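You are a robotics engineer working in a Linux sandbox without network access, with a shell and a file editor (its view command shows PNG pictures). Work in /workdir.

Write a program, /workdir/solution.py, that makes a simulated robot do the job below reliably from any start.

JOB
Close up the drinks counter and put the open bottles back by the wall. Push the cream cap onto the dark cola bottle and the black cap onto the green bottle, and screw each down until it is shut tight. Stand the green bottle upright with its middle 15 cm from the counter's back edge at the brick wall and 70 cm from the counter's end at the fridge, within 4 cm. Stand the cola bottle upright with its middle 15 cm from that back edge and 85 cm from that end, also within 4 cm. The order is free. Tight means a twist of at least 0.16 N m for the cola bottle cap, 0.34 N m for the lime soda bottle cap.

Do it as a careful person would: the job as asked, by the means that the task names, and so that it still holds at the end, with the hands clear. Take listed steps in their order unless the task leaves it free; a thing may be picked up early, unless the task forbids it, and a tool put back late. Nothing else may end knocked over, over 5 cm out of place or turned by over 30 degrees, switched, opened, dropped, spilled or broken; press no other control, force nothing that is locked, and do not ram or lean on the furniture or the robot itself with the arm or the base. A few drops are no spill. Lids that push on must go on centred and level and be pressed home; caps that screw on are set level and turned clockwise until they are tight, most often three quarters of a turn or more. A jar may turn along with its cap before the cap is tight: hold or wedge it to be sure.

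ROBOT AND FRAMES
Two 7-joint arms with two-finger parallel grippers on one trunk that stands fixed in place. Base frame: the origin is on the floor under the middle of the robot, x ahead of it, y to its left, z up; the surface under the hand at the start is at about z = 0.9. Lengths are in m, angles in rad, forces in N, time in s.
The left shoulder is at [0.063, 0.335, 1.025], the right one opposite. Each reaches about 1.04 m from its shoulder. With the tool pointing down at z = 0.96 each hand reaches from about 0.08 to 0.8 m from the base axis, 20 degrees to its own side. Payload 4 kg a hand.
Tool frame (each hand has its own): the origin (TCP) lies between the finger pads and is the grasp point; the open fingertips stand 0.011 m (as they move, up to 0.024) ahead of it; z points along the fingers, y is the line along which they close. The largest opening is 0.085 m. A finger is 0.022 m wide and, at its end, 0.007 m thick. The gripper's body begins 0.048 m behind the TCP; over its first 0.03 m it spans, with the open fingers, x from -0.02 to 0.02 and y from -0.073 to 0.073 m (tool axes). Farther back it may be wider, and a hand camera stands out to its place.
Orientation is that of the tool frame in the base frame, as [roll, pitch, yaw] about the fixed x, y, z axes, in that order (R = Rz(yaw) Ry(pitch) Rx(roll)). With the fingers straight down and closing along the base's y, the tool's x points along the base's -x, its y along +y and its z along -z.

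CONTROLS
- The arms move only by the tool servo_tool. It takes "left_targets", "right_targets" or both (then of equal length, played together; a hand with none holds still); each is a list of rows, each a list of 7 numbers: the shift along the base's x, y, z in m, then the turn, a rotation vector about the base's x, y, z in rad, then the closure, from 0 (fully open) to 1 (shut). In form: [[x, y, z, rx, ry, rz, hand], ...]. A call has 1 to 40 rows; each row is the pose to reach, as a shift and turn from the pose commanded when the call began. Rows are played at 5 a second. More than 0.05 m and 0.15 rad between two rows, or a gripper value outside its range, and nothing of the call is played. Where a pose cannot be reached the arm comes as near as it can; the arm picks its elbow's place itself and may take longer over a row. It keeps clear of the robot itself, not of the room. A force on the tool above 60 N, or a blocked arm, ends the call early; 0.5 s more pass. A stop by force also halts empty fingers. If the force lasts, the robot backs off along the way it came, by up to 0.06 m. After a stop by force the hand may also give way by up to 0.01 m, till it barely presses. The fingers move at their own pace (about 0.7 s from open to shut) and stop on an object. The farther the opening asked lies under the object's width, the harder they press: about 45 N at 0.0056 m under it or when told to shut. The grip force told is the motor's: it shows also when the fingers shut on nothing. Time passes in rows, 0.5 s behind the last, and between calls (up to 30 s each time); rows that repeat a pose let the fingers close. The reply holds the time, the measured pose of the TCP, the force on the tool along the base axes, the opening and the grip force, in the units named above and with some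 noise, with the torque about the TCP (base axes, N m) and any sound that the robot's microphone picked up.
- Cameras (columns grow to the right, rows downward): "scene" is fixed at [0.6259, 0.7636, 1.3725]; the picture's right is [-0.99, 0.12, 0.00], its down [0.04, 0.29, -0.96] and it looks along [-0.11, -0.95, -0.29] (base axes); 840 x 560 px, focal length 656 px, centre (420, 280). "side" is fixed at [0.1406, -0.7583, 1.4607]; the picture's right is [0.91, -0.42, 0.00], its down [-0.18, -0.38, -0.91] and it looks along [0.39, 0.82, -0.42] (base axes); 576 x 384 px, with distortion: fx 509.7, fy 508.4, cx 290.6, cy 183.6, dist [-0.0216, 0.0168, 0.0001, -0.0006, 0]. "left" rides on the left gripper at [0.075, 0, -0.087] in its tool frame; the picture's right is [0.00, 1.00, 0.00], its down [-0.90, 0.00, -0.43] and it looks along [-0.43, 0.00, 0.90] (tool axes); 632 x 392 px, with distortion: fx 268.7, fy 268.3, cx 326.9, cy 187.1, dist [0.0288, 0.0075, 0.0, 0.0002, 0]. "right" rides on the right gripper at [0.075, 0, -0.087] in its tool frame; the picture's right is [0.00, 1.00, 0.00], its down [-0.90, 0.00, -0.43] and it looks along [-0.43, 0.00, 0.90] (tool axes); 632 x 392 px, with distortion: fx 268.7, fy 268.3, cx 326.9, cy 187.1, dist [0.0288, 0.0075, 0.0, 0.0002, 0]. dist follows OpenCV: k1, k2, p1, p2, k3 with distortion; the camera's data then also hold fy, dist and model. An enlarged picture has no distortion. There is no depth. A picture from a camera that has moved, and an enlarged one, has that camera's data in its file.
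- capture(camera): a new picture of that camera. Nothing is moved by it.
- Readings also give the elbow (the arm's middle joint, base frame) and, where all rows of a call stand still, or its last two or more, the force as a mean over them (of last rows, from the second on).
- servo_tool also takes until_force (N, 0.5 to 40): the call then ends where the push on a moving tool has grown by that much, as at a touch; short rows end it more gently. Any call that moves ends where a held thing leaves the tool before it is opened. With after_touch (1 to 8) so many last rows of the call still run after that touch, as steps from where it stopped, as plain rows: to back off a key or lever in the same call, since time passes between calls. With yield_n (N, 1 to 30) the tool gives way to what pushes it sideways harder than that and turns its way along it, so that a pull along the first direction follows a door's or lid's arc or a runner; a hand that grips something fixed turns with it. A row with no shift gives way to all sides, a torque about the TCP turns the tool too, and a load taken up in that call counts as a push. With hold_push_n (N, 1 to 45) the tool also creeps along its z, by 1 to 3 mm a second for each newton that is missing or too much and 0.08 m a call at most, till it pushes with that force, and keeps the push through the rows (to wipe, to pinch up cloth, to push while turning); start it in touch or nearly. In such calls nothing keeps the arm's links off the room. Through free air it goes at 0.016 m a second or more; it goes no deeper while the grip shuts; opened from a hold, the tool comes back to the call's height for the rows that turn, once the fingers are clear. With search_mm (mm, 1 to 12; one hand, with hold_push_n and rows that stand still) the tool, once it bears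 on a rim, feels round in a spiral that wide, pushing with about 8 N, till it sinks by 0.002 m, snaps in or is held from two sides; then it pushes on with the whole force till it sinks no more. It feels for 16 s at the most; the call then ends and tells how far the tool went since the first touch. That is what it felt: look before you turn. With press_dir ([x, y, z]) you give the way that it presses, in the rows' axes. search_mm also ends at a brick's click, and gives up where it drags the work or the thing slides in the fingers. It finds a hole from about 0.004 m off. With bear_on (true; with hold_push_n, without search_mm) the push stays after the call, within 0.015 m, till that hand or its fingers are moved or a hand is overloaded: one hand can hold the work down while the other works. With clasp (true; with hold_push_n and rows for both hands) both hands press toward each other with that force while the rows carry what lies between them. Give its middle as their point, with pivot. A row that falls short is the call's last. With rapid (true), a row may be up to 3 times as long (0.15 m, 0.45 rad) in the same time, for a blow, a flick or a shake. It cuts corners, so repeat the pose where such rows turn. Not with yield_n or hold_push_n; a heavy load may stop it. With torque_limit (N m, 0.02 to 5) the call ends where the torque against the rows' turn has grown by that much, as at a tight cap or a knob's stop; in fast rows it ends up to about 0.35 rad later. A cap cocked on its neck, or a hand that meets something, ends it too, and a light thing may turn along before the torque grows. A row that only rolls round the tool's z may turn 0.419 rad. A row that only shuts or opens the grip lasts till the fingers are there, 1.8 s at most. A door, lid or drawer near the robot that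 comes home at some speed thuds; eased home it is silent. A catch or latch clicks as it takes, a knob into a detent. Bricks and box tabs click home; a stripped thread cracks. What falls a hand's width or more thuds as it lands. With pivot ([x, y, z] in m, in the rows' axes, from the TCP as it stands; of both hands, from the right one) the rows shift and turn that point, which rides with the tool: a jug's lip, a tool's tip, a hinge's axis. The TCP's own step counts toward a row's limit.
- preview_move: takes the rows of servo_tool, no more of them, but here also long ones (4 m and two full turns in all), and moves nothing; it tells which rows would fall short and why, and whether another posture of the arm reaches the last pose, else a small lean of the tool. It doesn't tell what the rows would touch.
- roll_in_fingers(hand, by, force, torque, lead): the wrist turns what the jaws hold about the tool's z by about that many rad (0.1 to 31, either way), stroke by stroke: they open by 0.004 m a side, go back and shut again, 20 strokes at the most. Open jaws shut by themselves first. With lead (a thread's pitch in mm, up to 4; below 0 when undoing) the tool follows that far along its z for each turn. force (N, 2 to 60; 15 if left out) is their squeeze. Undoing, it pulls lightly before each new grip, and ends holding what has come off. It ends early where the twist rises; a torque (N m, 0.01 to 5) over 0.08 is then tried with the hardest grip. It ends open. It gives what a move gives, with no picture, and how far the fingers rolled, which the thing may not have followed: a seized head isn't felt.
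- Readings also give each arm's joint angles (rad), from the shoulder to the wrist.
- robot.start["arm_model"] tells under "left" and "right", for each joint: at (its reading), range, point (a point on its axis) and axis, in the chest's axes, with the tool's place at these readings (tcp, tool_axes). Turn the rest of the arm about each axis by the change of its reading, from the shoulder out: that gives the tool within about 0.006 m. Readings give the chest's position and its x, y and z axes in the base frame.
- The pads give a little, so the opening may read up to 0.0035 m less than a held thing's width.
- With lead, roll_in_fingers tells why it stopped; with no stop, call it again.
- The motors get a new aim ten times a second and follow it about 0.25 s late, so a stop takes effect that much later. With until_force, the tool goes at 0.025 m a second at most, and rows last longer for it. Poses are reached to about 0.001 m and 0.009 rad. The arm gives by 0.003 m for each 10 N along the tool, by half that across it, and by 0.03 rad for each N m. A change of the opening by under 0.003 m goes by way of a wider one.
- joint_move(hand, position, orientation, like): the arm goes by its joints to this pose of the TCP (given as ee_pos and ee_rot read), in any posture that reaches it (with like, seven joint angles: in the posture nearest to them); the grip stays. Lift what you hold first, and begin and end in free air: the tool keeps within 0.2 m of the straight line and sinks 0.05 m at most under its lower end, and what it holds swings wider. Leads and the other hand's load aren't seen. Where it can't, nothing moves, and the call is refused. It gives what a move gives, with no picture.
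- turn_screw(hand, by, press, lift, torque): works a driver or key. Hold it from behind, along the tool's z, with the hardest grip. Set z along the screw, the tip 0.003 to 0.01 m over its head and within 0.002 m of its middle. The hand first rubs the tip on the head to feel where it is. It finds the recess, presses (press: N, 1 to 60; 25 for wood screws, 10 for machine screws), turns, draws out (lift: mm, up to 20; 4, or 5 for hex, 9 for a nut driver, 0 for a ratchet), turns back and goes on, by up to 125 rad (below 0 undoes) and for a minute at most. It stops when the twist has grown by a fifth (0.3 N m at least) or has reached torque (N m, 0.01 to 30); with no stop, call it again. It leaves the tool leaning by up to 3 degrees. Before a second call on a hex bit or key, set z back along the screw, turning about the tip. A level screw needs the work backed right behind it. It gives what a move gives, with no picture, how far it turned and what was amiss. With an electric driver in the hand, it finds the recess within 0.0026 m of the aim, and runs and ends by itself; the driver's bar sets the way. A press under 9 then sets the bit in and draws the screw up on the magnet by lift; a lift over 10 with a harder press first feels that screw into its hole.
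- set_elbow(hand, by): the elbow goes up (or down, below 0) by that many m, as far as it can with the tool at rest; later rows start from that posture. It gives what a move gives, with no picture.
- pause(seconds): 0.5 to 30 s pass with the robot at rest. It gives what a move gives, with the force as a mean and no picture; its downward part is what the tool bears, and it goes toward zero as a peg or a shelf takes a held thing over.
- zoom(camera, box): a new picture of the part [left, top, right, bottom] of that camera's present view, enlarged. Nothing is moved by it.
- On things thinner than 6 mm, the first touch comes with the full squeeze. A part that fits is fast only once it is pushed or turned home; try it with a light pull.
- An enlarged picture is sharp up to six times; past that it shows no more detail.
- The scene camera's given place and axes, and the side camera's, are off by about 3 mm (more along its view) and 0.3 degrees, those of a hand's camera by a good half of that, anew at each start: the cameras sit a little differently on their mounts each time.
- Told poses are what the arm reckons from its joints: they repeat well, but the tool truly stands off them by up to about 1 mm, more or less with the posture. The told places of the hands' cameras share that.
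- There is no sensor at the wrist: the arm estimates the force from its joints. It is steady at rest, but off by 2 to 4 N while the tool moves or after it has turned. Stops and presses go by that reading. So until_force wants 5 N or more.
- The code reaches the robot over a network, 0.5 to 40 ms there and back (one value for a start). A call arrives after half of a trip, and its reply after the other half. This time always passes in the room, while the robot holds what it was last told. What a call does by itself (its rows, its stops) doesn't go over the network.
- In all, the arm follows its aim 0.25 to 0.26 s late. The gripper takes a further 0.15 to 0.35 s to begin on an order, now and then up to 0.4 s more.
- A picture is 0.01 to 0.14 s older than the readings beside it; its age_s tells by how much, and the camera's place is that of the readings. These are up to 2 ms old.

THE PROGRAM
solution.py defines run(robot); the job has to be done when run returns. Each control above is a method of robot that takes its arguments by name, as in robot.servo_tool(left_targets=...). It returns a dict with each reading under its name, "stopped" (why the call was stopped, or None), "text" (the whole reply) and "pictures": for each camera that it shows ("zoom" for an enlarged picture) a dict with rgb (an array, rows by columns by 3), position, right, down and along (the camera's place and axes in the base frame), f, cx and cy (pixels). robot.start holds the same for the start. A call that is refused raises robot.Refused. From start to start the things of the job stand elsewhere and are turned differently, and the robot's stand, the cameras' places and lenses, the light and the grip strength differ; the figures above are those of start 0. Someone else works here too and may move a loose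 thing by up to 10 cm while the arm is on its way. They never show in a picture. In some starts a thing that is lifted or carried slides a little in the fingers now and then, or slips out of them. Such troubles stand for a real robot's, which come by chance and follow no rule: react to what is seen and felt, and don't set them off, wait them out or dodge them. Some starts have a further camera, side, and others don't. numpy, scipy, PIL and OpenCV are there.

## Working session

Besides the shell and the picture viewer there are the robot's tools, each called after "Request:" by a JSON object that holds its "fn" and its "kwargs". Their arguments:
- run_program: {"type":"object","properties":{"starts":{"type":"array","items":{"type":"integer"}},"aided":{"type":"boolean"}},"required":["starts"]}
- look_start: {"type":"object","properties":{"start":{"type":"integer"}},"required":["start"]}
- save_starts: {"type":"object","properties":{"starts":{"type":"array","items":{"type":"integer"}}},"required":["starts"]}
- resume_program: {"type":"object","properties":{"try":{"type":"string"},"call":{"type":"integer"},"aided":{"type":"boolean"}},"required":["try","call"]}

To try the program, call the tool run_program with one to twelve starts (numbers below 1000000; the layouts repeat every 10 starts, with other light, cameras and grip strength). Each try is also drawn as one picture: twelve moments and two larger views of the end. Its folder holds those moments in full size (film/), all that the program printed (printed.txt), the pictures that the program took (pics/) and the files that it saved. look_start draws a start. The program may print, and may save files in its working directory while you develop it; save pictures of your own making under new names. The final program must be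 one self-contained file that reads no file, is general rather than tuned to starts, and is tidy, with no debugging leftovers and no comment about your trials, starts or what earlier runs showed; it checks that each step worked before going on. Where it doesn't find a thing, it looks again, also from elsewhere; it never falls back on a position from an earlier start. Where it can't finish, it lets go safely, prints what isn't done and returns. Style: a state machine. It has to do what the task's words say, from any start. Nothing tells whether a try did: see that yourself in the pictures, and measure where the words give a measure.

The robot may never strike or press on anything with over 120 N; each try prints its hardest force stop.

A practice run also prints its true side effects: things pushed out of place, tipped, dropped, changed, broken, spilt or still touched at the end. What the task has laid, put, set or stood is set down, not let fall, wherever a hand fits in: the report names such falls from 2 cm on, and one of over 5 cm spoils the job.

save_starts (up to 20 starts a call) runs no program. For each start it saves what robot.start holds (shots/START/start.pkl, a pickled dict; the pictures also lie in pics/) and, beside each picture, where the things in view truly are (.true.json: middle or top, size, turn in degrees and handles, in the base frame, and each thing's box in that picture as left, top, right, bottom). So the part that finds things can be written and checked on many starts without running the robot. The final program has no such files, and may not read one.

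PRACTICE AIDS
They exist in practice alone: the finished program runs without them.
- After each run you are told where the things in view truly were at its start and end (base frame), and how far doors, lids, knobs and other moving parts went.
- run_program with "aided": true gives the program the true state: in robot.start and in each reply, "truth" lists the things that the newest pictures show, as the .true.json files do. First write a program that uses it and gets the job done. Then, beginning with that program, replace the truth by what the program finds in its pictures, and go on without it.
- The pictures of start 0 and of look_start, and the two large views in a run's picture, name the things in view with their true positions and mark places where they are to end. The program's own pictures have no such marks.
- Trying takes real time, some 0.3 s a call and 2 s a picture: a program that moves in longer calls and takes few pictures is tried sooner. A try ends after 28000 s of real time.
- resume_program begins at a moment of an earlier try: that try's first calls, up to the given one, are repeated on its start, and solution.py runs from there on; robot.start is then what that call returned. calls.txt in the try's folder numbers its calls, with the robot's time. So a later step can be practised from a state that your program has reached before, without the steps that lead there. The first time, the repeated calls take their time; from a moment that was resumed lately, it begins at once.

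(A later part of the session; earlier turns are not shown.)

View /workdir/tmp/a.png

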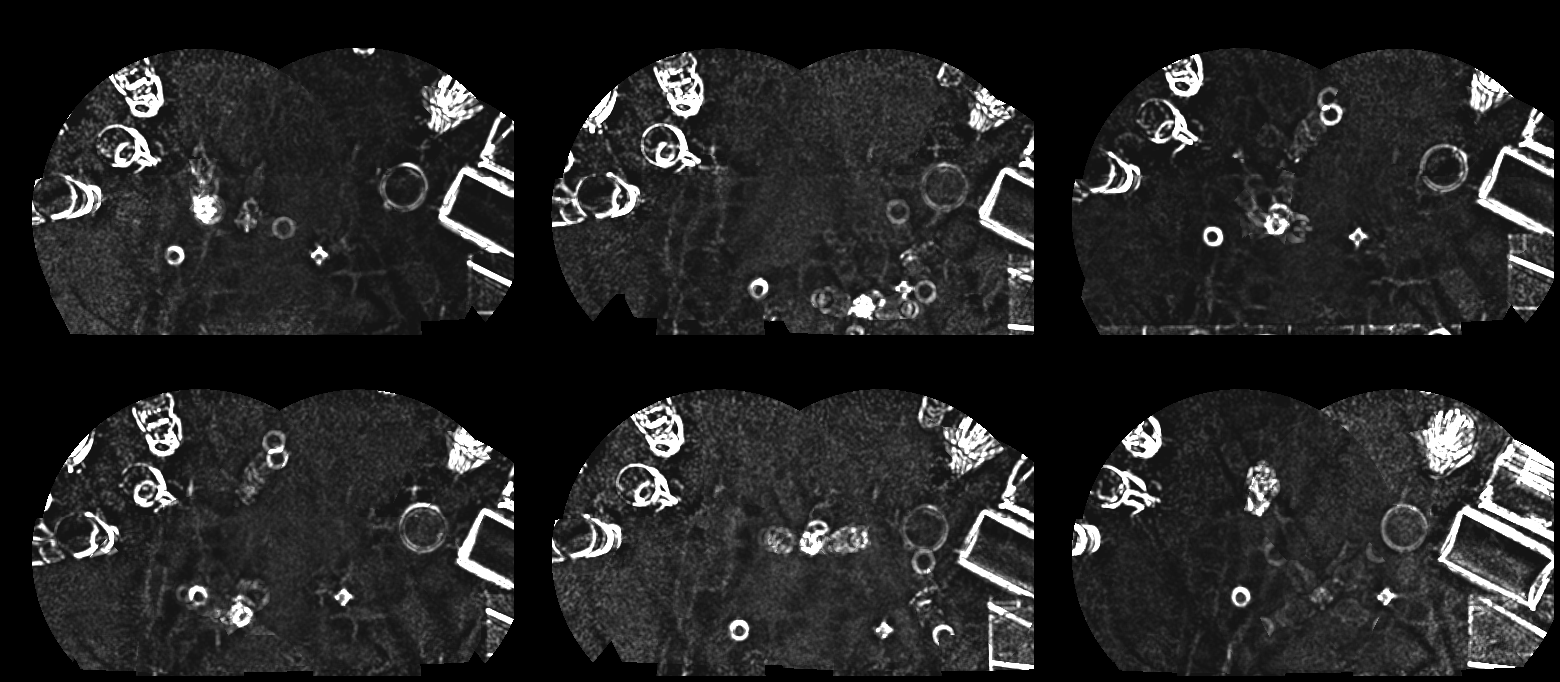

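```bash
cd /workdir && ls -la . src dev tmp runs && cat src/a_head.py
```

```text
.:
total 44
drwxr-xr-x  9 agent agent 4096 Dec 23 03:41 .
drwxr-xr-x 22 root  root  4096 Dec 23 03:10 ..
drwxr-xr-x  2 agent agent 4096 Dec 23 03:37 dev
drwxr-xr-x  2 agent agent 4096 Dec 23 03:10 pics
drwxr-xr-x 16 agent agent 4096 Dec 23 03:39 runs
drwxr-xr-x 22 agent agent 4096 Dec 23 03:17 shots
-rw-r--r--  1 agent agent 6552 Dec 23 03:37 solution.py
drwxr-xr-x  2 agent agent 4096 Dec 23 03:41 src
drwxr-xr-x  3 agent agent 4096 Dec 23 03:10 start0
drwxr-xr-x  2 agent agent 4096 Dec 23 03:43 tmp

dev:
total 44
drwxr-xr-x 2 agent agent 4096 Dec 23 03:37 .
drwxr-xr-x 9 agent agent 4096 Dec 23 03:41 ..
-rw-r--r-- 1 agent agent 4070 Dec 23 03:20 base.py
-rw-r--r-- 1 agent agent  555 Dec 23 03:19 e1.py
-rw-r--r-- 1 agent agent 1339 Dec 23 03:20 e2.py
-rw-r--r-- 1 agent agent  997 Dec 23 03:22 e3.py
-rw-r--r-- 1 agent agent 1687 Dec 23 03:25 e4.py
-rw-r--r-- 1 agent agent  637 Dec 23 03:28 e5.py
-rw-r--r-- 1 agent agent  163 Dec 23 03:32 e6.py
-rw-r--r-- 1 agent agent  781 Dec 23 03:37 e7.py
-rw-r--r-- 1 agent agent 1701 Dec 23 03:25 kin.py

runs:
total 64
drwxr-xr-x 16 agent agent 4096 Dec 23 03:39 .
drwxr-xr-x  9 agent agent 4096 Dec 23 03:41 ..
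drwxr-xr-x  3 agent agent 4096 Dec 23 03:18 002_start3
drwxr-xr-x  3 agent agent 4096 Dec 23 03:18 003_start6
drwxr-xr-x  4 agent agent 4096 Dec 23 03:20 004_start0
drwxr-xr-x  4 agent agent 4096 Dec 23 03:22 005_start0
drwxr-xr-x  4 agent agent 4096 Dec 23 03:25 006_start0
drwxr-xr-x  4 agent agent 4096 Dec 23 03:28 007_start0
drwxr-xr-x  4 agent agent 4096 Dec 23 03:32 008_start0
drwxr-xr-x  3 agent agent 4096 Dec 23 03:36 009_start0
drwxr-xr-x  4 agent agent 4096 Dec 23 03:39 010_start1
drwxr-xr-x  4 agent agent 4096 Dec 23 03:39 010_start2
drwxr-xr-x  4 agent agent 4096 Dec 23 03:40 010_start3
drwxr-xr-x  4 agent agent 4096 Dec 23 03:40 010_start4
drwxr-xr-x  4 agent agent 4096 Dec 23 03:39 010_start5
drwxr-xr-x  4 agent agent 4096 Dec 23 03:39 010_start6

src:
total 32
drwxr-xr-x 2 agent agent 4096 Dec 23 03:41 .
drwxr-xr-x 9 agent agent 4096 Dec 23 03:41 ..
-rw-r--r-- 1 agent agent 3248 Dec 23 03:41 a_head.py
-rw-r--r-- 1 agent agent 8640 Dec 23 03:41 b_view.py
-rw-r--r-- 1 agent agent 4990 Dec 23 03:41 c_counter.py

tmp:
total 16552
drwxr-xr-x 2 agent agent    4096 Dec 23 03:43 .
drwxr-xr-x 9 agent agent    4096 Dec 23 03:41 ..
-rw-r--r-- 1 agent agent  471502 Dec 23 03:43 a.png
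-rw-r--r-- 1 agent agent     550 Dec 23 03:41 ld.py
-rw-r--r-- 1 agent agent 4074560 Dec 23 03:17 m1.png
-rw-r--r-- 1 agent agent 4153277 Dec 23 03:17 m2.png
-rw-r--r-- 1 agent agent 4081655 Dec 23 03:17 m3.png
-rw-r--r-- 1 agent agent 4117005 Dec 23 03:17 m4.png
-rw-r--r-- 1 agent agent     711 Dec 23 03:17 mont.py
-rw-r--r-- 1 agent agent     721 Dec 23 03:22 pm.py
-rw-r--r-- 1 agent agent     130 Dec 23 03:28 pr.sh
-rw-r--r-- 1 agent agent     550 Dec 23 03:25 t1.py
-rw-r--r-- 1 agent agent    2256 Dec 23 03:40 t2.py
-rw-r--r-- 1 agent agent    1334 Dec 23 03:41 t3.py
-rw-r--r-- 1 agent agent     670 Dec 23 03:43 t4.py
"""Cap the two open bottles and stand them by the brick wall.

For each bottle one hand holds the body from the side while the other fetches the cap, sets it
on the neck and screws it down; the holding hand then carries the bottle to its place. Things,
clutter and the counter's edges are found in the hand cameras' pictures. `Job` is the state
machine: each state checks its own result and names the next state.

A hand's pose is written (x, y, z, heading, pitch): the fingers close along a level line, point
along `heading` and dip by `pitch` (DOWN is straight down), with the camera on the upper side.
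"""
from dataclasses import dataclass

import cv2
import numpy as np
from scipy import ndimage, sparse
from scipy.sparse.csgraph import dijkstra
from scipy.spatial.transform import Rotation

HANDS = ("left", "right")
OTHER = {"left": "right", "right": "left"}
SIDE = {"left": 1.0, "right": -1.0}
DOWN = np.pi / 2
UP = np.array([0.0, 0.0, 1.0])

COUNTER_Z = 0.9
FROM_WALL = 0.15
CAP_RADIUS, CAP_HEIGHT = 0.016, 0.015
RING_OUTER, RING_INNER = 0.0153, 0.0127   # the band that the cap has left on the neck
RING_BELOW_RIM = (0.0155, 0.012)


@dataclass(eq=False)
class Bottle:
    name: str
    cap_name: str
    cap_cue: str            # the colour cue of its cap and of the ring on its neck
    radius: float
    height: float
    from_end: float
    tight_twist: float
    xy: np.ndarray = None
    cap_xy: np.ndarray = None
    goal: np.ndarray = None
    cap_on: bool = False
    tight: bool = False


def job_bottles():
    return [Bottle("green bottle", "black cap", "black", 0.0265, 0.196, 0.70, 0.34),
            Bottle("cola bottle", "cream cap", "cream", 0.029, 0.175, 0.85, 0.16)]


# ---------------------------------------------------------------- geometry

def norm(v):
    return np.linalg.norm(v, axis=-1)


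def wrap(angle):
    return (angle + np.pi) % (2 * np.pi) - np.pi


def ramp(value, zero, one):
    return np.clip((value - zero) / (one - zero), 0.0, 1.0)


def along(heading):
    return np.stack([np.cos(heading), np.sin(heading)], axis=-1)


def bearing(v):
    return np.arctan2(v[..., 1], v[..., 0])


def above(xy, height):
    """Points at a height over the counter."""
    xy = np.asarray(xy, float)
    return np.concatenate([xy, np.full(xy.shape[:-1] + (1,), COUNTER_Z + height)], axis=-1)


def mesh(*axes):
    return np.stack(np.meshgrid(*axes, indexing="ij"), axis=-1)


def square(centre, half, step):
    offsets = np.arange(-half, half + step / 2, step)
    return mesh(centre[0] + offsets, centre[1] + offsets).reshape(-1, 2)


def tool_axes(heading, pitch):
    z = np.append(along(heading) * np.cos(pitch), -np.sin(pitch))
    y = np.append(along(heading - np.pi / 2), 0.0)
    return np.column_stack([np.cross(y, z), y, z])


def beads(a, b, radius):
    """A rod as a row of balls (x, y, z, radius)."""
    count = int(norm(np.subtract(b, a)) / (0.6 * radius)) + 2
    return np.column_stack([np.linspace(a, b, count), np.full(count, radius)])


def bottle_balls(bottle, margin=0.0):
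    return np.vstack([beads(above(bottle.xy, 0.015), above(bottle.xy, 0.12), bottle.radius + margin),
                      beads(above(bottle.xy, 0.12), above(bottle.xy, bottle.height - 0.008), 0.019 + margin)])
```

```bash
cd /workdir && cat src/b_view.py src/c_counter.py
```

```text
# ---------------------------------------------------------------- pictures

class View:
    """A picture with its camera, turned into colour cues relative to the counter's own colour."""

    def __init__(self, picture, robot_balls=(), finger_gap=None):
        self.position = np.asarray(picture["position"], float)
        self.axes = np.array([picture["right"], picture["down"], picture["along"]], float)
        self.focal = np.array([picture["f"], picture.get("fy", picture["f"])], float)
        self.centre = np.array([picture["cx"], picture["cy"]], float)
        self.dist = np.asarray(picture.get("dist", np.zeros(5)), float)
        rgb = np.asarray(picture["rgb"], np.float32)
        self.shape = rgb.shape[:2]
        self.past_fingers = ~self._own_fingers(finger_gap)
        self.open = self.past_fingers & ~self.covered_by(robot_balls)
        self.cues = self._cues(rgb / self._counter_colour(rgb))

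    def project(self, points):
        local = (np.asarray(points) - self.position) @ self.axes.T
        depth = np.maximum(local[..., 2], 1e-3)
        x, y = (np.clip(local[..., k] / depth, -3, 3) for k in (0, 1))
        k1, k2, p1, p2, k3 = self.dist
        r2 = x * x + y * y
        gain = 1 + r2 * (k1 + r2 * (k2 + r2 * k3))
        bent = np.stack([x * gain + 2 * p1 * x * y + p2 * (r2 + 2 * x * x),
                         y * gain + 2 * p2 * x * y + p1 * (r2 + 2 * y * y)], axis=-1)
        return np.where(local[..., 2:] > 0.01, self.centre + self.focal * bent, -1e3)

    @staticmethod
    def sample(image, pixels):
        """The image's values at these pixels; 0 outside it."""
        return ndimage.map_coordinates(image.astype(np.float32), [pixels[..., 1], pixels[..., 0]], order=1)

    def covered_by(self, balls):
        rows, cols = self.shape
        pixels = mesh(np.arange(0.5, rows, 2), np.arange(0.5, cols, 2))[..., ::-1]
        flat = (pixels - self.centre) / self.focal
        flat = cv2.undistortPoints(flat.reshape(-1, 1, 2), np.eye(3), self.dist).reshape(flat.shape)
        rays = np.dstack([flat, np.ones(flat.shape[:2])]) @ self.axes
        rays /= norm(rays)[..., None]
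        covered = np.zeros(rays.shape[:2], bool)
        for ball in balls:
            to_ball = ball[:3] - self.position
            covered |= rays @ to_ball > np.sqrt(max(to_ball @ to_ball - ball[3] ** 2, 0.0))
        return covered.repeat(2, 0).repeat(2, 1)[:rows, :cols]

    def _own_fingers(self, gap):
        """Where a hand camera sees its own gripper (outline in focal lengths from the centre)."""
        mask = np.zeros(self.shape, np.uint8)
        if gap is not None:
            inner, tip = 4.1 * gap - 0.045, 0.045 + 11 * gap ** 2
            outline = np.array([(inner, tip), (inner + 0.19, tip), (inner + 0.37, tip + 0.25),
                                (inner + 0.56, tip + 0.25), (1.3, 0.55), (1.3, 0.9), (0, 0.9),
                                (0, 0.64), (inner, 0.64)])
            for mirror in (1, -1):
                cv2.fillPoly(mask, [np.int32(self.centre + self.focal * outline * (mirror, 1))], 1)
        return mask > 0

    def _counter_colour(self, rgb):
        spots = self.project(above(mesh(np.arange(0.26, 0.98, 0.01), np.arange(-0.42, 0.5, 0.01)), 0.0))
        spots = np.int32(spots[self.sample(self.open, spots) > 0.99])
        smooth = cv2.blur(rgb, (5, 5))
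        colours = smooth[spots[:, 1], spots[:, 0]] if len(spots) > 100 else smooth[self.open]
        grey = colours[np.ptp(colours, axis=1) < 0.22 * colours.max(axis=1)]
        grey = grey if len(grey) > 30 else colours
        return np.median(grey[grey.sum(1) >= np.percentile(grey.sum(1), 30)], axis=0) + 1e-3

    @staticmethod
    def _cues(rgb):
        r, g, b = cv2.split(cv2.GaussianBlur(rgb, (0, 0), 0.7))
        light = (r + g + b) / 3
        level = light + 0.04
        green = ramp((g - np.maximum(r, b)) / level, 0.08, 0.25) * ramp((r - b) / level, 0.0, 0.15)
        warmth = (r - b) / level
        cream = (ramp(warmth, 0.03, 0.22) * ramp(warmth, 0.75, 0.55) * ramp(light, 0.15, 0.3)
                 * ramp(np.abs((r - g) / level - 0.06), 0.2, 0.12))
        teal = ramp((np.minimum(g, b) - r) / level, 0.1, 0.3) * ramp((b - g) / level, 0.25, 0.1)
        tint = np.maximum(np.abs(r - g), np.abs(b - g))
        plain = ramp(tint, 0.2, 0.1)
        widen = np.ones((5, 5), np.uint8)
        return {"light": light, "warmth": warmth, "tint": tint, "green": green, "cream": cream,
                "black": ramp(light, 0.55, 0.25) * plain, "dim": ramp(light, 0.85, 0.5) * plain,
                "shade": -np.log(np.maximum(g, r) + 0.08) / 1.2,
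                "by cream": cv2.dilate(cream, widen), "by teal": cv2.dilate(teal, widen, iterations=2)}


# A pattern is a list of tests (cue, wanted, floor, points). Its points are (across, away, up) from
# the thing's foot as a camera sees it; a test that fails wholly multiplies the score by `floor`.

def loop(radius, height, start=0.0, stop=2 * np.pi, count=12):
    angles = start + (np.arange(count) + 0.5) * (stop - start) / count
    return np.column_stack([radius * along(angles), np.full(count, height)])


def near_side(radius, heights, spread=0.9, count=4):
    return np.vstack([loop(radius, h, -DOWN - spread, -DOWN + spread, count) for h in heights])


def flanks(offset, heights):
    return np.array([(side * offset, 0.0, h) for h in heights for side in (-1, 1)])


def bottle_pattern(bottle):
    r = bottle.radius
    if bottle.cap_cue == "black":
        return [("green", True, 0.0, flanks(0.75 * r, np.linspace(0.02, 0.11, 6))),
                ("green", True, 0.3, flanks(0.009, [0.13, 0.145, 0.16])),
                ("green", True, 0.5, near_side(0.65 * r, [0.005])),
                ("green", False, 0.2, flanks(1.35 * r, np.linspace(0.01, 0.11, 5))),
                ("green", False, 0.5, near_side(1.25 * r, [0.0])),
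                ("green", False, 0.5, loop(0.022, bottle.height + 0.004, 0.8, 2.3, 3))]
    return [("black", True, 0.0, np.vstack([near_side(0.8 * r, [0.118, 0.128], 1.9, 6)])),
            ("dim", True, 0.3, near_side(0.8 * r, [0.01, 0.03, 0.05], 1.5)),
            ("dim", True, 0.6, near_side(0.7 * r, [0.004])),
            ("by teal", True, 0.4, near_side(r, [0.078, 0.096], 1.3, 5)),
            ("by cream", True, 0.5, loop(0.014, bottle.height - 0.013, count=8)),
            ("black", False, 0.0, flanks(1.35 * r, np.linspace(0.04, 0.125, 5))),
            ("black", False, 0.6, near_side(1.4 * r, [0.0]))]


def cap_pattern(bottle, foot=0.0):
    top = foot + CAP_HEIGHT
    inside = np.vstack([loop(0.011, top, 0, np.pi, 5), loop(0.011, foot + 0.003, np.pi, 2 * np.pi, 5),
                        loop(0.004, top - 0.004, count=3)])
    quarters = [loop(0.025, top if k < 2 else foot, k * DOWN, (k + 1) * DOWN, 4) for k in range(4)]
    return [(bottle.cap_cue, True, 0.0, inside)] + [(bottle.cap_cue, False, 0.25, q) for q in quarters]


def facing(view, places, points):
    """Pattern points in the base frame for each place, turned towards the view's camera."""
    away = along(bearing(places - view.position[:2]))[:, None]
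    across = away[..., ::-1] * (1, -1)
    flat = places[:, None] + points[:, :1] * across + points[:, 1:2] * away
    return above(flat, 0.0) + points[:, 2:] * UP


def pattern_scores(views, masks, pattern, places):
    score = np.ones(len(places))
    for cue, wanted, floor, points in pattern:
        met, seen = np.zeros(len(places)), np.zeros(len(places))
        for view, mask in zip(views, masks):
            pixels = view.project(facing(view, places, points))
            shown = view.sample(mask, pixels)
            value = view.sample(view.cues[cue], pixels)
            met += (shown * (value if wanted else 1 - value)).mean(1)
            seen += shown.mean(1)
        unseen = 0.0 if wanted and floor == 0 else 0.6
        score *= floor + (1 - floor) * (met + 0.1 * unseen) / (seen + 0.1)
    return score


def search(views, pattern, centre, half, hidden_by=()):
    """The place within `half` of `centre` where the views agree best with the pattern, and its score."""
    masks = [view.open & ~view.covered_by(hidden_by) if len(hidden_by) else view.open for view in views]
    places = square(centre, half, 0.006)
    first = pattern_scores(views, masks, pattern[:1], places)
    places = places[first >= min(0.2, first.max())]
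    best = places[pattern_scores(views, masks, pattern, places).argmax()]
    places = square(best, 0.012, 0.0015)
    scores = pattern_scores(views, masks, pattern, places)
    weights = np.maximum(scores - 0.9 * scores.max(), 0) + 1e-12
    return weights @ places / weights.sum(), scores.max()


# ---------------------------------------------------------------- the counter

def find_wall(first, second):
    """The brick wall as (distance, heading of its normal): the plane on which two views show
    the same joints. None if they agree on none."""
    def joints(view):
        light = np.log(view.cues["light"] + 0.05)
        return cv2.GaussianBlur(light, (0, 0), 1.5)

    pictures = [(view, joints(view)) for view in (first, second)]
    patch = mesh(np.arange(-0.5, 0.4, 0.005), np.arange(0.13, 0.32, 0.005))

    def agreement(distance, heading):
        flat = distance * along(heading) + patch[..., :1] * along(heading + DOWN)
        points = above(flat, 0.0) + patch[..., 1:] * UP
        slopes, shown = [], True
        for view, picture in pictures:
            pixels = view.project(points)
            shown = shown & ndimage.binary_erosion(view.sample(view.open, pixels) > 0.99)
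            slopes.append(np.clip(np.gradient(view.sample(picture, pixels), axis=0), -0.08, 0.08))
        if shown.sum() < 600:
            return 0.0
        return np.corrcoef(slopes[0][shown], slopes[1][shown])[0, 1]

    guesses = mesh(np.arange(0.8, 1.35, 0.008), np.arange(-0.2, 0.21, 0.04)).reshape(-1, 2)
    best = max(guesses, key=lambda guess: agreement(*guess))
    guesses = best + mesh(np.arange(-0.01, 0.011, 0.002), np.arange(-0.04, 0.041, 0.005)).reshape(-1, 2)
    best = max(guesses, key=lambda guess: agreement(*guess))
    return best if agreement(*best) > 0.5 else None


def find_end(views, wall):
    """How far along the wall the counter ends at the fridge: a straight step, square to the wall
    and at the counter's height in two views, from the light top to something darker or bluer."""
    distance, heading = wall
    depths, lengths = distance - np.arange(0.04, 0.58, 0.004), np.arange(-1.2, -0.4, 0.002)
    grid = mesh(depths, lengths)
    points = above(grid[..., :1] * along(heading) + grid[..., 1:] * along(heading + DOWN), 0.0)
    support = []
    for view in views:
        pixels = view.project(points)
        light, warmth, tint = (ndimage.uniform_filter(view.sample(view.cues[cue], pixels), (5, 2))
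                               for cue in ("light", "warmth", "tint"))
        tone = np.log(light + 0.05) + 1.5 * warmth
        step = np.roll(tone, -3, 1) - np.roll(tone, 3, 1)
        top = (light > 0.4) & (tint < 0.1) & (view.sample(view.open, pixels) > 0.99)
        even = ndimage.maximum_filter1d(tone, 12, 1) - ndimage.minimum_filter1d(tone, 12, 1) < 0.2
        inside = np.roll(ndimage.minimum_filter1d(top, 12, 1) & even, -10, 1)
        outside = np.roll(view.sample(view.open, pixels) > 0.99, 6, 1)
        edge = ramp(step, 0.08, 0.25) * inside * outside * (step >= ndimage.maximum_filter1d(step, 9, 1))
        edge = ndimage.minimum_filter1d(ndimage.maximum_filter1d(edge, 5, 1), 6, 0)
        support.append(ndimage.gaussian_filter1d(edge.sum(0) * 0.004, 1.5))
    support = np.sort(support, axis=0)
    shared = np.sqrt(support[-1] * support[-2])
    return lengths[shared.argmax()] if shared.max() > 0.03 else None


CELL = 0.01
FLOOR_PLAN = mesh(np.arange(-0.1, 1.3, CELL), np.arange(-0.9, 0.9, CELL))


def bare_counter(view):
    """The pixels that show nothing but counter: large, even, colourless areas."""
    light = np.log(cv2.GaussianBlur(view.cues["light"], (0, 0), 0.8) + 0.05)
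    slope = np.hypot(*np.gradient(light))
    even = ((slope < 0.045) & (view.cues["light"] > 0.4) & view.open
            & (cv2.blur(view.cues["tint"], (3, 3)) < 0.09))
    labels, count = ndimage.label(ndimage.binary_erosion(even, iterations=2))
    sizes = np.bincount(labels.ravel(), minlength=count + 1)
    sizes[0] = 0
    return ndimage.binary_dilation((sizes > max(0.3 * sizes.max(), 1))[labels], iterations=3)


def find_clutter(views, known_balls, wall):
    """Cells of the floor plan where something else may stand 4 cm high or more: every view that
    looks through that spot shows something other than bare counter."""
    sights = [(view, bare_counter(view), view.open & ~view.covered_by(known_balls)) for view in views]

    def carve(height, front):
        free, seen = (np.zeros(FLOOR_PLAN.shape[:2], bool) for _ in range(2))
        for view, bare, shown in sights:
            points = above(FLOOR_PLAN, height)
            pixels = view.project(points)
            behind = points + (points - view.position) * height / (view.position[2] - COUNTER_Z - height)
            free |= view.sample(bare, pixels) > 0.5
            seen |= (view.sample(shown, pixels) > 0.99) & (behind[..., :2] @ along(wall[1]) > front)
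        return free, seen

    depth = FLOOR_PLAN @ along(wall[1])
    top, seen = carve(0.0, -np.inf)
    middle = np.abs(FLOOR_PLAN[..., 1]) < 0.3
    front = np.percentile(depth[top & middle], 1) if (top & middle).any() else 0.0
    free, seen = carve(0.04, front + 0.02)
    clutter = ndimage.binary_opening(seen & ~free, iterations=1)
    return clutter | (depth > wall[0] - 0.03), front
```

```bash
cd /workdir && cat dev/base.py dev/kin.py dev/e7.py; cat tmp/ld.py tmp/t3.py tmp/pm.py tmp/pr.sh
```

```text
import numpy as np, pickle, time, os
from scipy.spatial.transform import Rotation as Rot
def down(yaw):
    return Rot.from_euler('xyz',[np.pi,0,np.pi+yaw]).as_matrix()
def side(yaw,pitch):
    z=np.array([np.cos(yaw)*np.cos(pitch),np.sin(yaw)*np.cos(pitch),-np.sin(pitch)])
    y=np.array([np.sin(yaw),-np.cos(yaw),0]); return np.column_stack([np.cross(y,z),y,z])
class B:
    def __init__(s,robot):
        s.r=robot; s.last=robot.start; s.grip={h:(0.0 if robot.start[h+'_finger_gap']>0.08 else 1.0) for h in('left','right')}; s.n=0
    def pose(s,h):
        return np.array(s.last[h+'_ee_pos']),Rot.from_euler('xyz',s.last[h+'_ee_rot']).as_matrix()
    def show(s,tag,hs=('left','right'),text=False):
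        L=s.last
        print('--',tag,'t',L['t'],'stopped',L['stopped'])
        if text: print(L['text']); return
        for h in hs:
            print('    ',h,L[h+'_ee_pos'],L[h+'_ee_rot'],'F',L[h+'_ft_force'],'M',L[h+'_moment'],'gap',L[h+'_finger_gap'],L[h+'_grasp_force'],'q',L[h+'_joint angles'],'el',L[h+'_elbow'])
        for l in L['text'].split('\n'):
            if not l.startswith(('left_','right_','t:','chest')): print('     |',l)
    def rows(s,h,p,R,v=0.2,w=0.7,grip=None,rv=None,n=None):
        p0,R0=s.pose(h)
        d=np.array(p)-p0 if p is not None else np.zeros(3)
        if rv is None: rv=Rot.from_matrix(R@R0.T).as_rotvec() if R is not None else np.zeros(3)
        rv=np.array(rv,float)
        if grip is not None: s.grip[h]=grip
        n=n or int(min(40,max(1,np.ceil(np.linalg.norm(d)/(v/5)),np.ceil(np.linalg.norm(rv)/(w/5)))))
        return [[*map(float,d*k/n),*map(float,rv*k/n),s.grip[h]] for k in range(1,n+1)]
    def move(s,h,p=None,R=None,v=0.2,w=0.7,grip=None,rv=None,n=None,tag='move',**kw):
        s.last=s.r.servo_tool(**{h+'_targets':s.rows(h,p,R,v,w,grip,rv,n)},**kw); s.show(tag,(h,)); return s.last
    def jm(s,h,p,R,like=None):
        kw={} if like is None else {'like':[float(x) for x in like]}
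        try:
            s.last=s.r.joint_move(hand=h,position=[float(x) for x in p],orientation=[float(x) for x in Rot.from_matrix(R).as_euler('xyz')],**kw); s.show('jm',(h,))
        except s.r.Refused as e: print('refused',e)
    def cap(s,c,name=None,box=None):
        r=s.r.capture(camera=c) if box is None else s.r.zoom(camera=c,box=box)
        p=dict(r['pictures'][c if box is None else 'zoom']); p['truth']=r.get('truth'); p['cam']=c
        p['read']={k:v for k,v in r.items() if k not in('pictures','truth')}
        s.n+=1
        pickle.dump(p,open(f'p{s.n:02d}_{name or c}.pkl','wb')); return p

def wrap(a): return (a+np.pi)%(2*np.pi)-np.pi
SH={'left':np.array([0.063,0.335,1.025]),'right':np.array([0.063,-0.335,1.025])}
def state(b,h):
    p,R=b.pose(h); y=R[:,1]; psi=np.arctan2(y[0],-y[1]); hd=np.array([np.cos(psi),np.sin(psi),0])
    th=np.arctan2(-R[2,2],R[:,2]@hd)
    w=p-0.31*R[:,2]; az=np.arctan2(*(w-SH[h])[1::-1]); q7=b.last[h+'_joint angles'][6]
    guess=az-q7 if h=='left' else az+q7
    if th<1.0: guess=0
    return np.array([*p,guess+wrap(psi-guess),th])
def go(b,h,*wps,v=0.2,w=0.65,grip=None,tag='go',**kw):
    p0,R0=b.pose(h); s=state(b,h); rows=[]
    if grip is not None: b.grip[h]=grip
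    prev=np.zeros(3)
    for t in wps:
        t=np.array(t,float); d=t-s
        n=int(max(1,np.ceil(np.linalg.norm(d[:3])/(v/5)),np.ceil(np.linalg.norm(d[3:])/(w/5))))
        for k in range(1,n+1):
            u=s+d*k/n; rows.append(u)
        s=t
    while rows:
        p0,R0=b.pose(h); out=[]
        while rows and len(out)<40:
            u=rows[0]; rv=Rot.from_matrix(side(u[3],u[4])@R0.T).as_rotvec()
            if np.linalg.norm(rv)>2.8: break
            rows.pop(0); out.append([*map(float,u[:3]-p0),*map(float,rv),b.grip[h]])
        b.last=b.r.servo_tool(**{h+'_targets':out},**kw); b.show(tag,(h,))
        if b.last['stopped']: break
    return b.last
def T(b,name,cam='scene'):
    for o in b.r.capture(camera=cam)['truth']:
        if o['name']==name: return o
def TT(b):
    for o in b.last.get('truth') or []:
        if 'bottle' in o['name']: print('      T',o)
import numpy as np
from scipy.spatial.transform import Rotation as Rot
class Arm:
    def __init__(s,m,chest):
        s.at=np.array(m['at']); s.lo,s.hi=np.array(m['range']).T
        s.pt=np.array(m['point'])+chest; s.ax=np.array(m['axis']); s.ax/=np.linalg.norm(s.ax,axis=1)[:,None]
        s.tcp=np.array(m['tcp'])+chest; s.R0=np.array(m['tool_axes']).T
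    def fk(s,q):
        R=np.eye(3); t=np.zeros(3); P=[];A=[]
        Rs=Rot.from_rotvec(s.ax*(q-s.at)[:,None]).as_matrix()
        for i in range(7):
            P.append(R@s.pt[i]+t); A.append(R@s.ax[i])
            t=t+R@(s.pt[i]-Rs[i]@s.pt[i]); R=R@Rs[i]
        return R@s.tcp+t,R@s.R0,np.array(P),np.array(A)
    def ik(s,q,p,R,lam=0.02,wr=1.0,it=30):
        q=q.copy()
        for _ in range(it):
            pp,RR,P,A=s.fk(q)
            e=np.r_[p-pp,wr*Rot.from_matrix(R@RR.T).as_rotvec()]
            if np.linalg.norm(e)<1e-4: break
            J=np.vstack([np.cross(A,pp-P).T,wr*A.T])
            q=np.clip(q+J.T@np.linalg.solve(J@J.T+lam**2*np.eye(6),e),s.lo,s.hi)
        return q
    def post(s,p,R):
        w=p-0.31*R[:,2]-s.pt[1]; az=np.arctan2(w[1],w[0]); best=None
        for q5,q6 in ((0,1.5),(0,-1),(1,-1),(-1,-1)):
          for q7 in (0,2,-2):
            q=np.array([az*s.ax[0][2],0.5,0,1.6,q5,q6,q7])
            for _ in range(40):
                pp,RR,P,A=s.fk(q); e=np.r_[p-pp,Rot.from_matrix(R@RR.T).as_rotvec()]
                if np.linalg.norm(e)<1e-4: break
                J=np.vstack([np.cross(A,pp-P).T,A.T]); J[:,2]=0
                dq=J.T@np.linalg.solve(J@J.T+1e-3*np.eye(6),e); q=np.clip(q+dq*min(1,0.5/np.abs(dq).max()),s.lo,s.hi)
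            if np.linalg.norm(e)<1e-3 and abs(q[4])<1.7: return q
def run(robot):
    b=B(robot); H=np.pi/2
    b.show=lambda *a,**k:None
    AR={h:Arm(robot.start['arm_model'][h],np.array(robot.start['chest position'])) for h in('left','right')}
    def jm(h,u):
        q=AR[h].post(np.array(u[:3]),side(*u[3:])); b.jm(h,u[:3],side(*u[3:]),q)
    jm('left',[0.45,0.22,1.24,-0.0,H-0.1]); b.cap('left','near')
    jm('right',[0.45,-0.22,1.24,0.0,H-0.1]); b.cap('right','near')
    jm('left',[0.52,0.2,1.25,0,0.95]); b.cap('left','mid')
    jm('right',[0.52,-0.2,1.25,0,0.95]); b.cap('right','mid')
    jm('left',[0.56,0.16,1.23,-0.2,0.25]); b.cap('left','wall')
    jm('right',[0.56,-0.16,1.23,-0.2,0.25]); b.cap('right','wall')
    jm('right',[0.46,-0.36,1.25,-0.9,0.55]); b.cap('right','end')
    pickle.dump(robot.start,open('start.pkl','wb'))
import pickle,glob,json,sys,time,os
src=''.join(open(f).read() for f in sorted(glob.glob('/workdir/src/[a-y]_*.py')))
exec(compile(src,'sol','exec'))
np.set_printoptions(precision=4,suppress=True,linewidth=200)
def survey(d):
    st=pickle.load(open(d+'/start.pkl','rb'))
    ps=[st['pictures']['left'],st['pictures']['right']]+[pickle.load(open(f,'rb')) for f in sorted(glob.glob(d+'/p0*.pkl'))]
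    return st,ps,[View(p,(),0.085) for p in ps],{o['name']:o for o in st['truth']}
NAMES={'green bottle':'lime soda bottle','cola bottle':'cola bottle'}
exec(open('tmp/ld.py').read())
maps=[]
for d in sorted(glob.glob('runs/010_*')):
    st,ps,vs,tr=survey(d); t=time.time(); bs=job_bottles(); o=''
    for b in bs:
        b.xy,s=search(vs[:6],bottle_pattern(b),(0.6,0),0.6); o+=f' {b.name[:5]} {1000*(b.xy-tr[NAMES[b.name]]["centre"][:2]).round(4)} {s:.2f}'
    balls=np.vstack([bottle_balls(b,0.004) for b in bs])
    for b in bs:
        b.cap_xy,s=search(vs[:6],cap_pattern(b),(0.6,0),0.6,balls); o+=f' {b.cap_cue} {1000*(b.cap_xy-tr[NAMES[b.name]+" cap"]["centre"][:2]).round(4)} {s:.2f}'
    w=find_wall(vs[6],vs[7]); e=find_end(vs[5:],w); c=tr['counter']['top']
    print(d[-6:],o,'wall',w-[c[0]+0.44,0],'end',None if e is None else round(e-c[1]+0.957,4),round(time.time()-t,1))
    balls=np.vstack([bottle_balls(b,0.012) for b in bs]+[[*above(b.cap_xy,0.007),0.03] for b in bs])
    cl,front=find_clutter(vs,balls,w); print(front)
    im=np.uint8(np.dstack([~cl*255]*3)); maps.append(cv2.resize(im[::-1,::-1],None,fx=3,fy=3,interpolation=0))
    if d.endswith('6'):
        ims=[]
        for p,v in zip(ps,vs):
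            im=p['rgb'][:,:,::-1].copy(); im[~v.open,0]=150; im[bare_counter(v),1]+=50; ims.append(cv2.resize(im,(540,335)))
        B=np.vstack([np.hstack(ims[i:i+3]) for i in(0,3,6)])
cv2.imwrite('tmp/a.png',np.vstack([np.hstack(maps[:3]),np.hstack(maps[3:]),B]))
import pickle,sys,glob,numpy as np,cv2,os
# montage of pickled pictures: pm.py out cols scale files...
out,cols,W=sys.argv[1],int(sys.argv[2]),int(sys.argv[3]); ims=[]
for f in sys.argv[4:]:
    im=pickle.load(open(f,'rb'))['rgb'][:,:,::-1].copy() if f.endswith('pkl') else cv2.imread(f)
    H=int(W*392/632); s=min(W/im.shape[1],H/im.shape[0])
    im=cv2.resize(im,None,fx=s,fy=s,interpolation=cv2.INTER_AREA); o=np.zeros((H,W,3),np.uint8); o[:im.shape[0],:im.shape[1]]=im[:H,:W]
    cv2.putText(o,f.split('/')[1][-9:]+' '+os.path.basename(f)[:-4],(5,16),0,0.5,(0,255,255),1); ims.append(o)
while len(ims)%cols: ims.append(ims[0]*0)
cv2.imwrite(out,np.vstack([np.hstack(ims[i:i+cols]) for i in range(0,len(ims),cols)]))
grep -v "joints allow" $1/printed.txt | sed "s/ el \[.*//; s/'size'[^]]*\], //; s/'name': //; s/'centre': //" | cut -c1-${2:-250}
```

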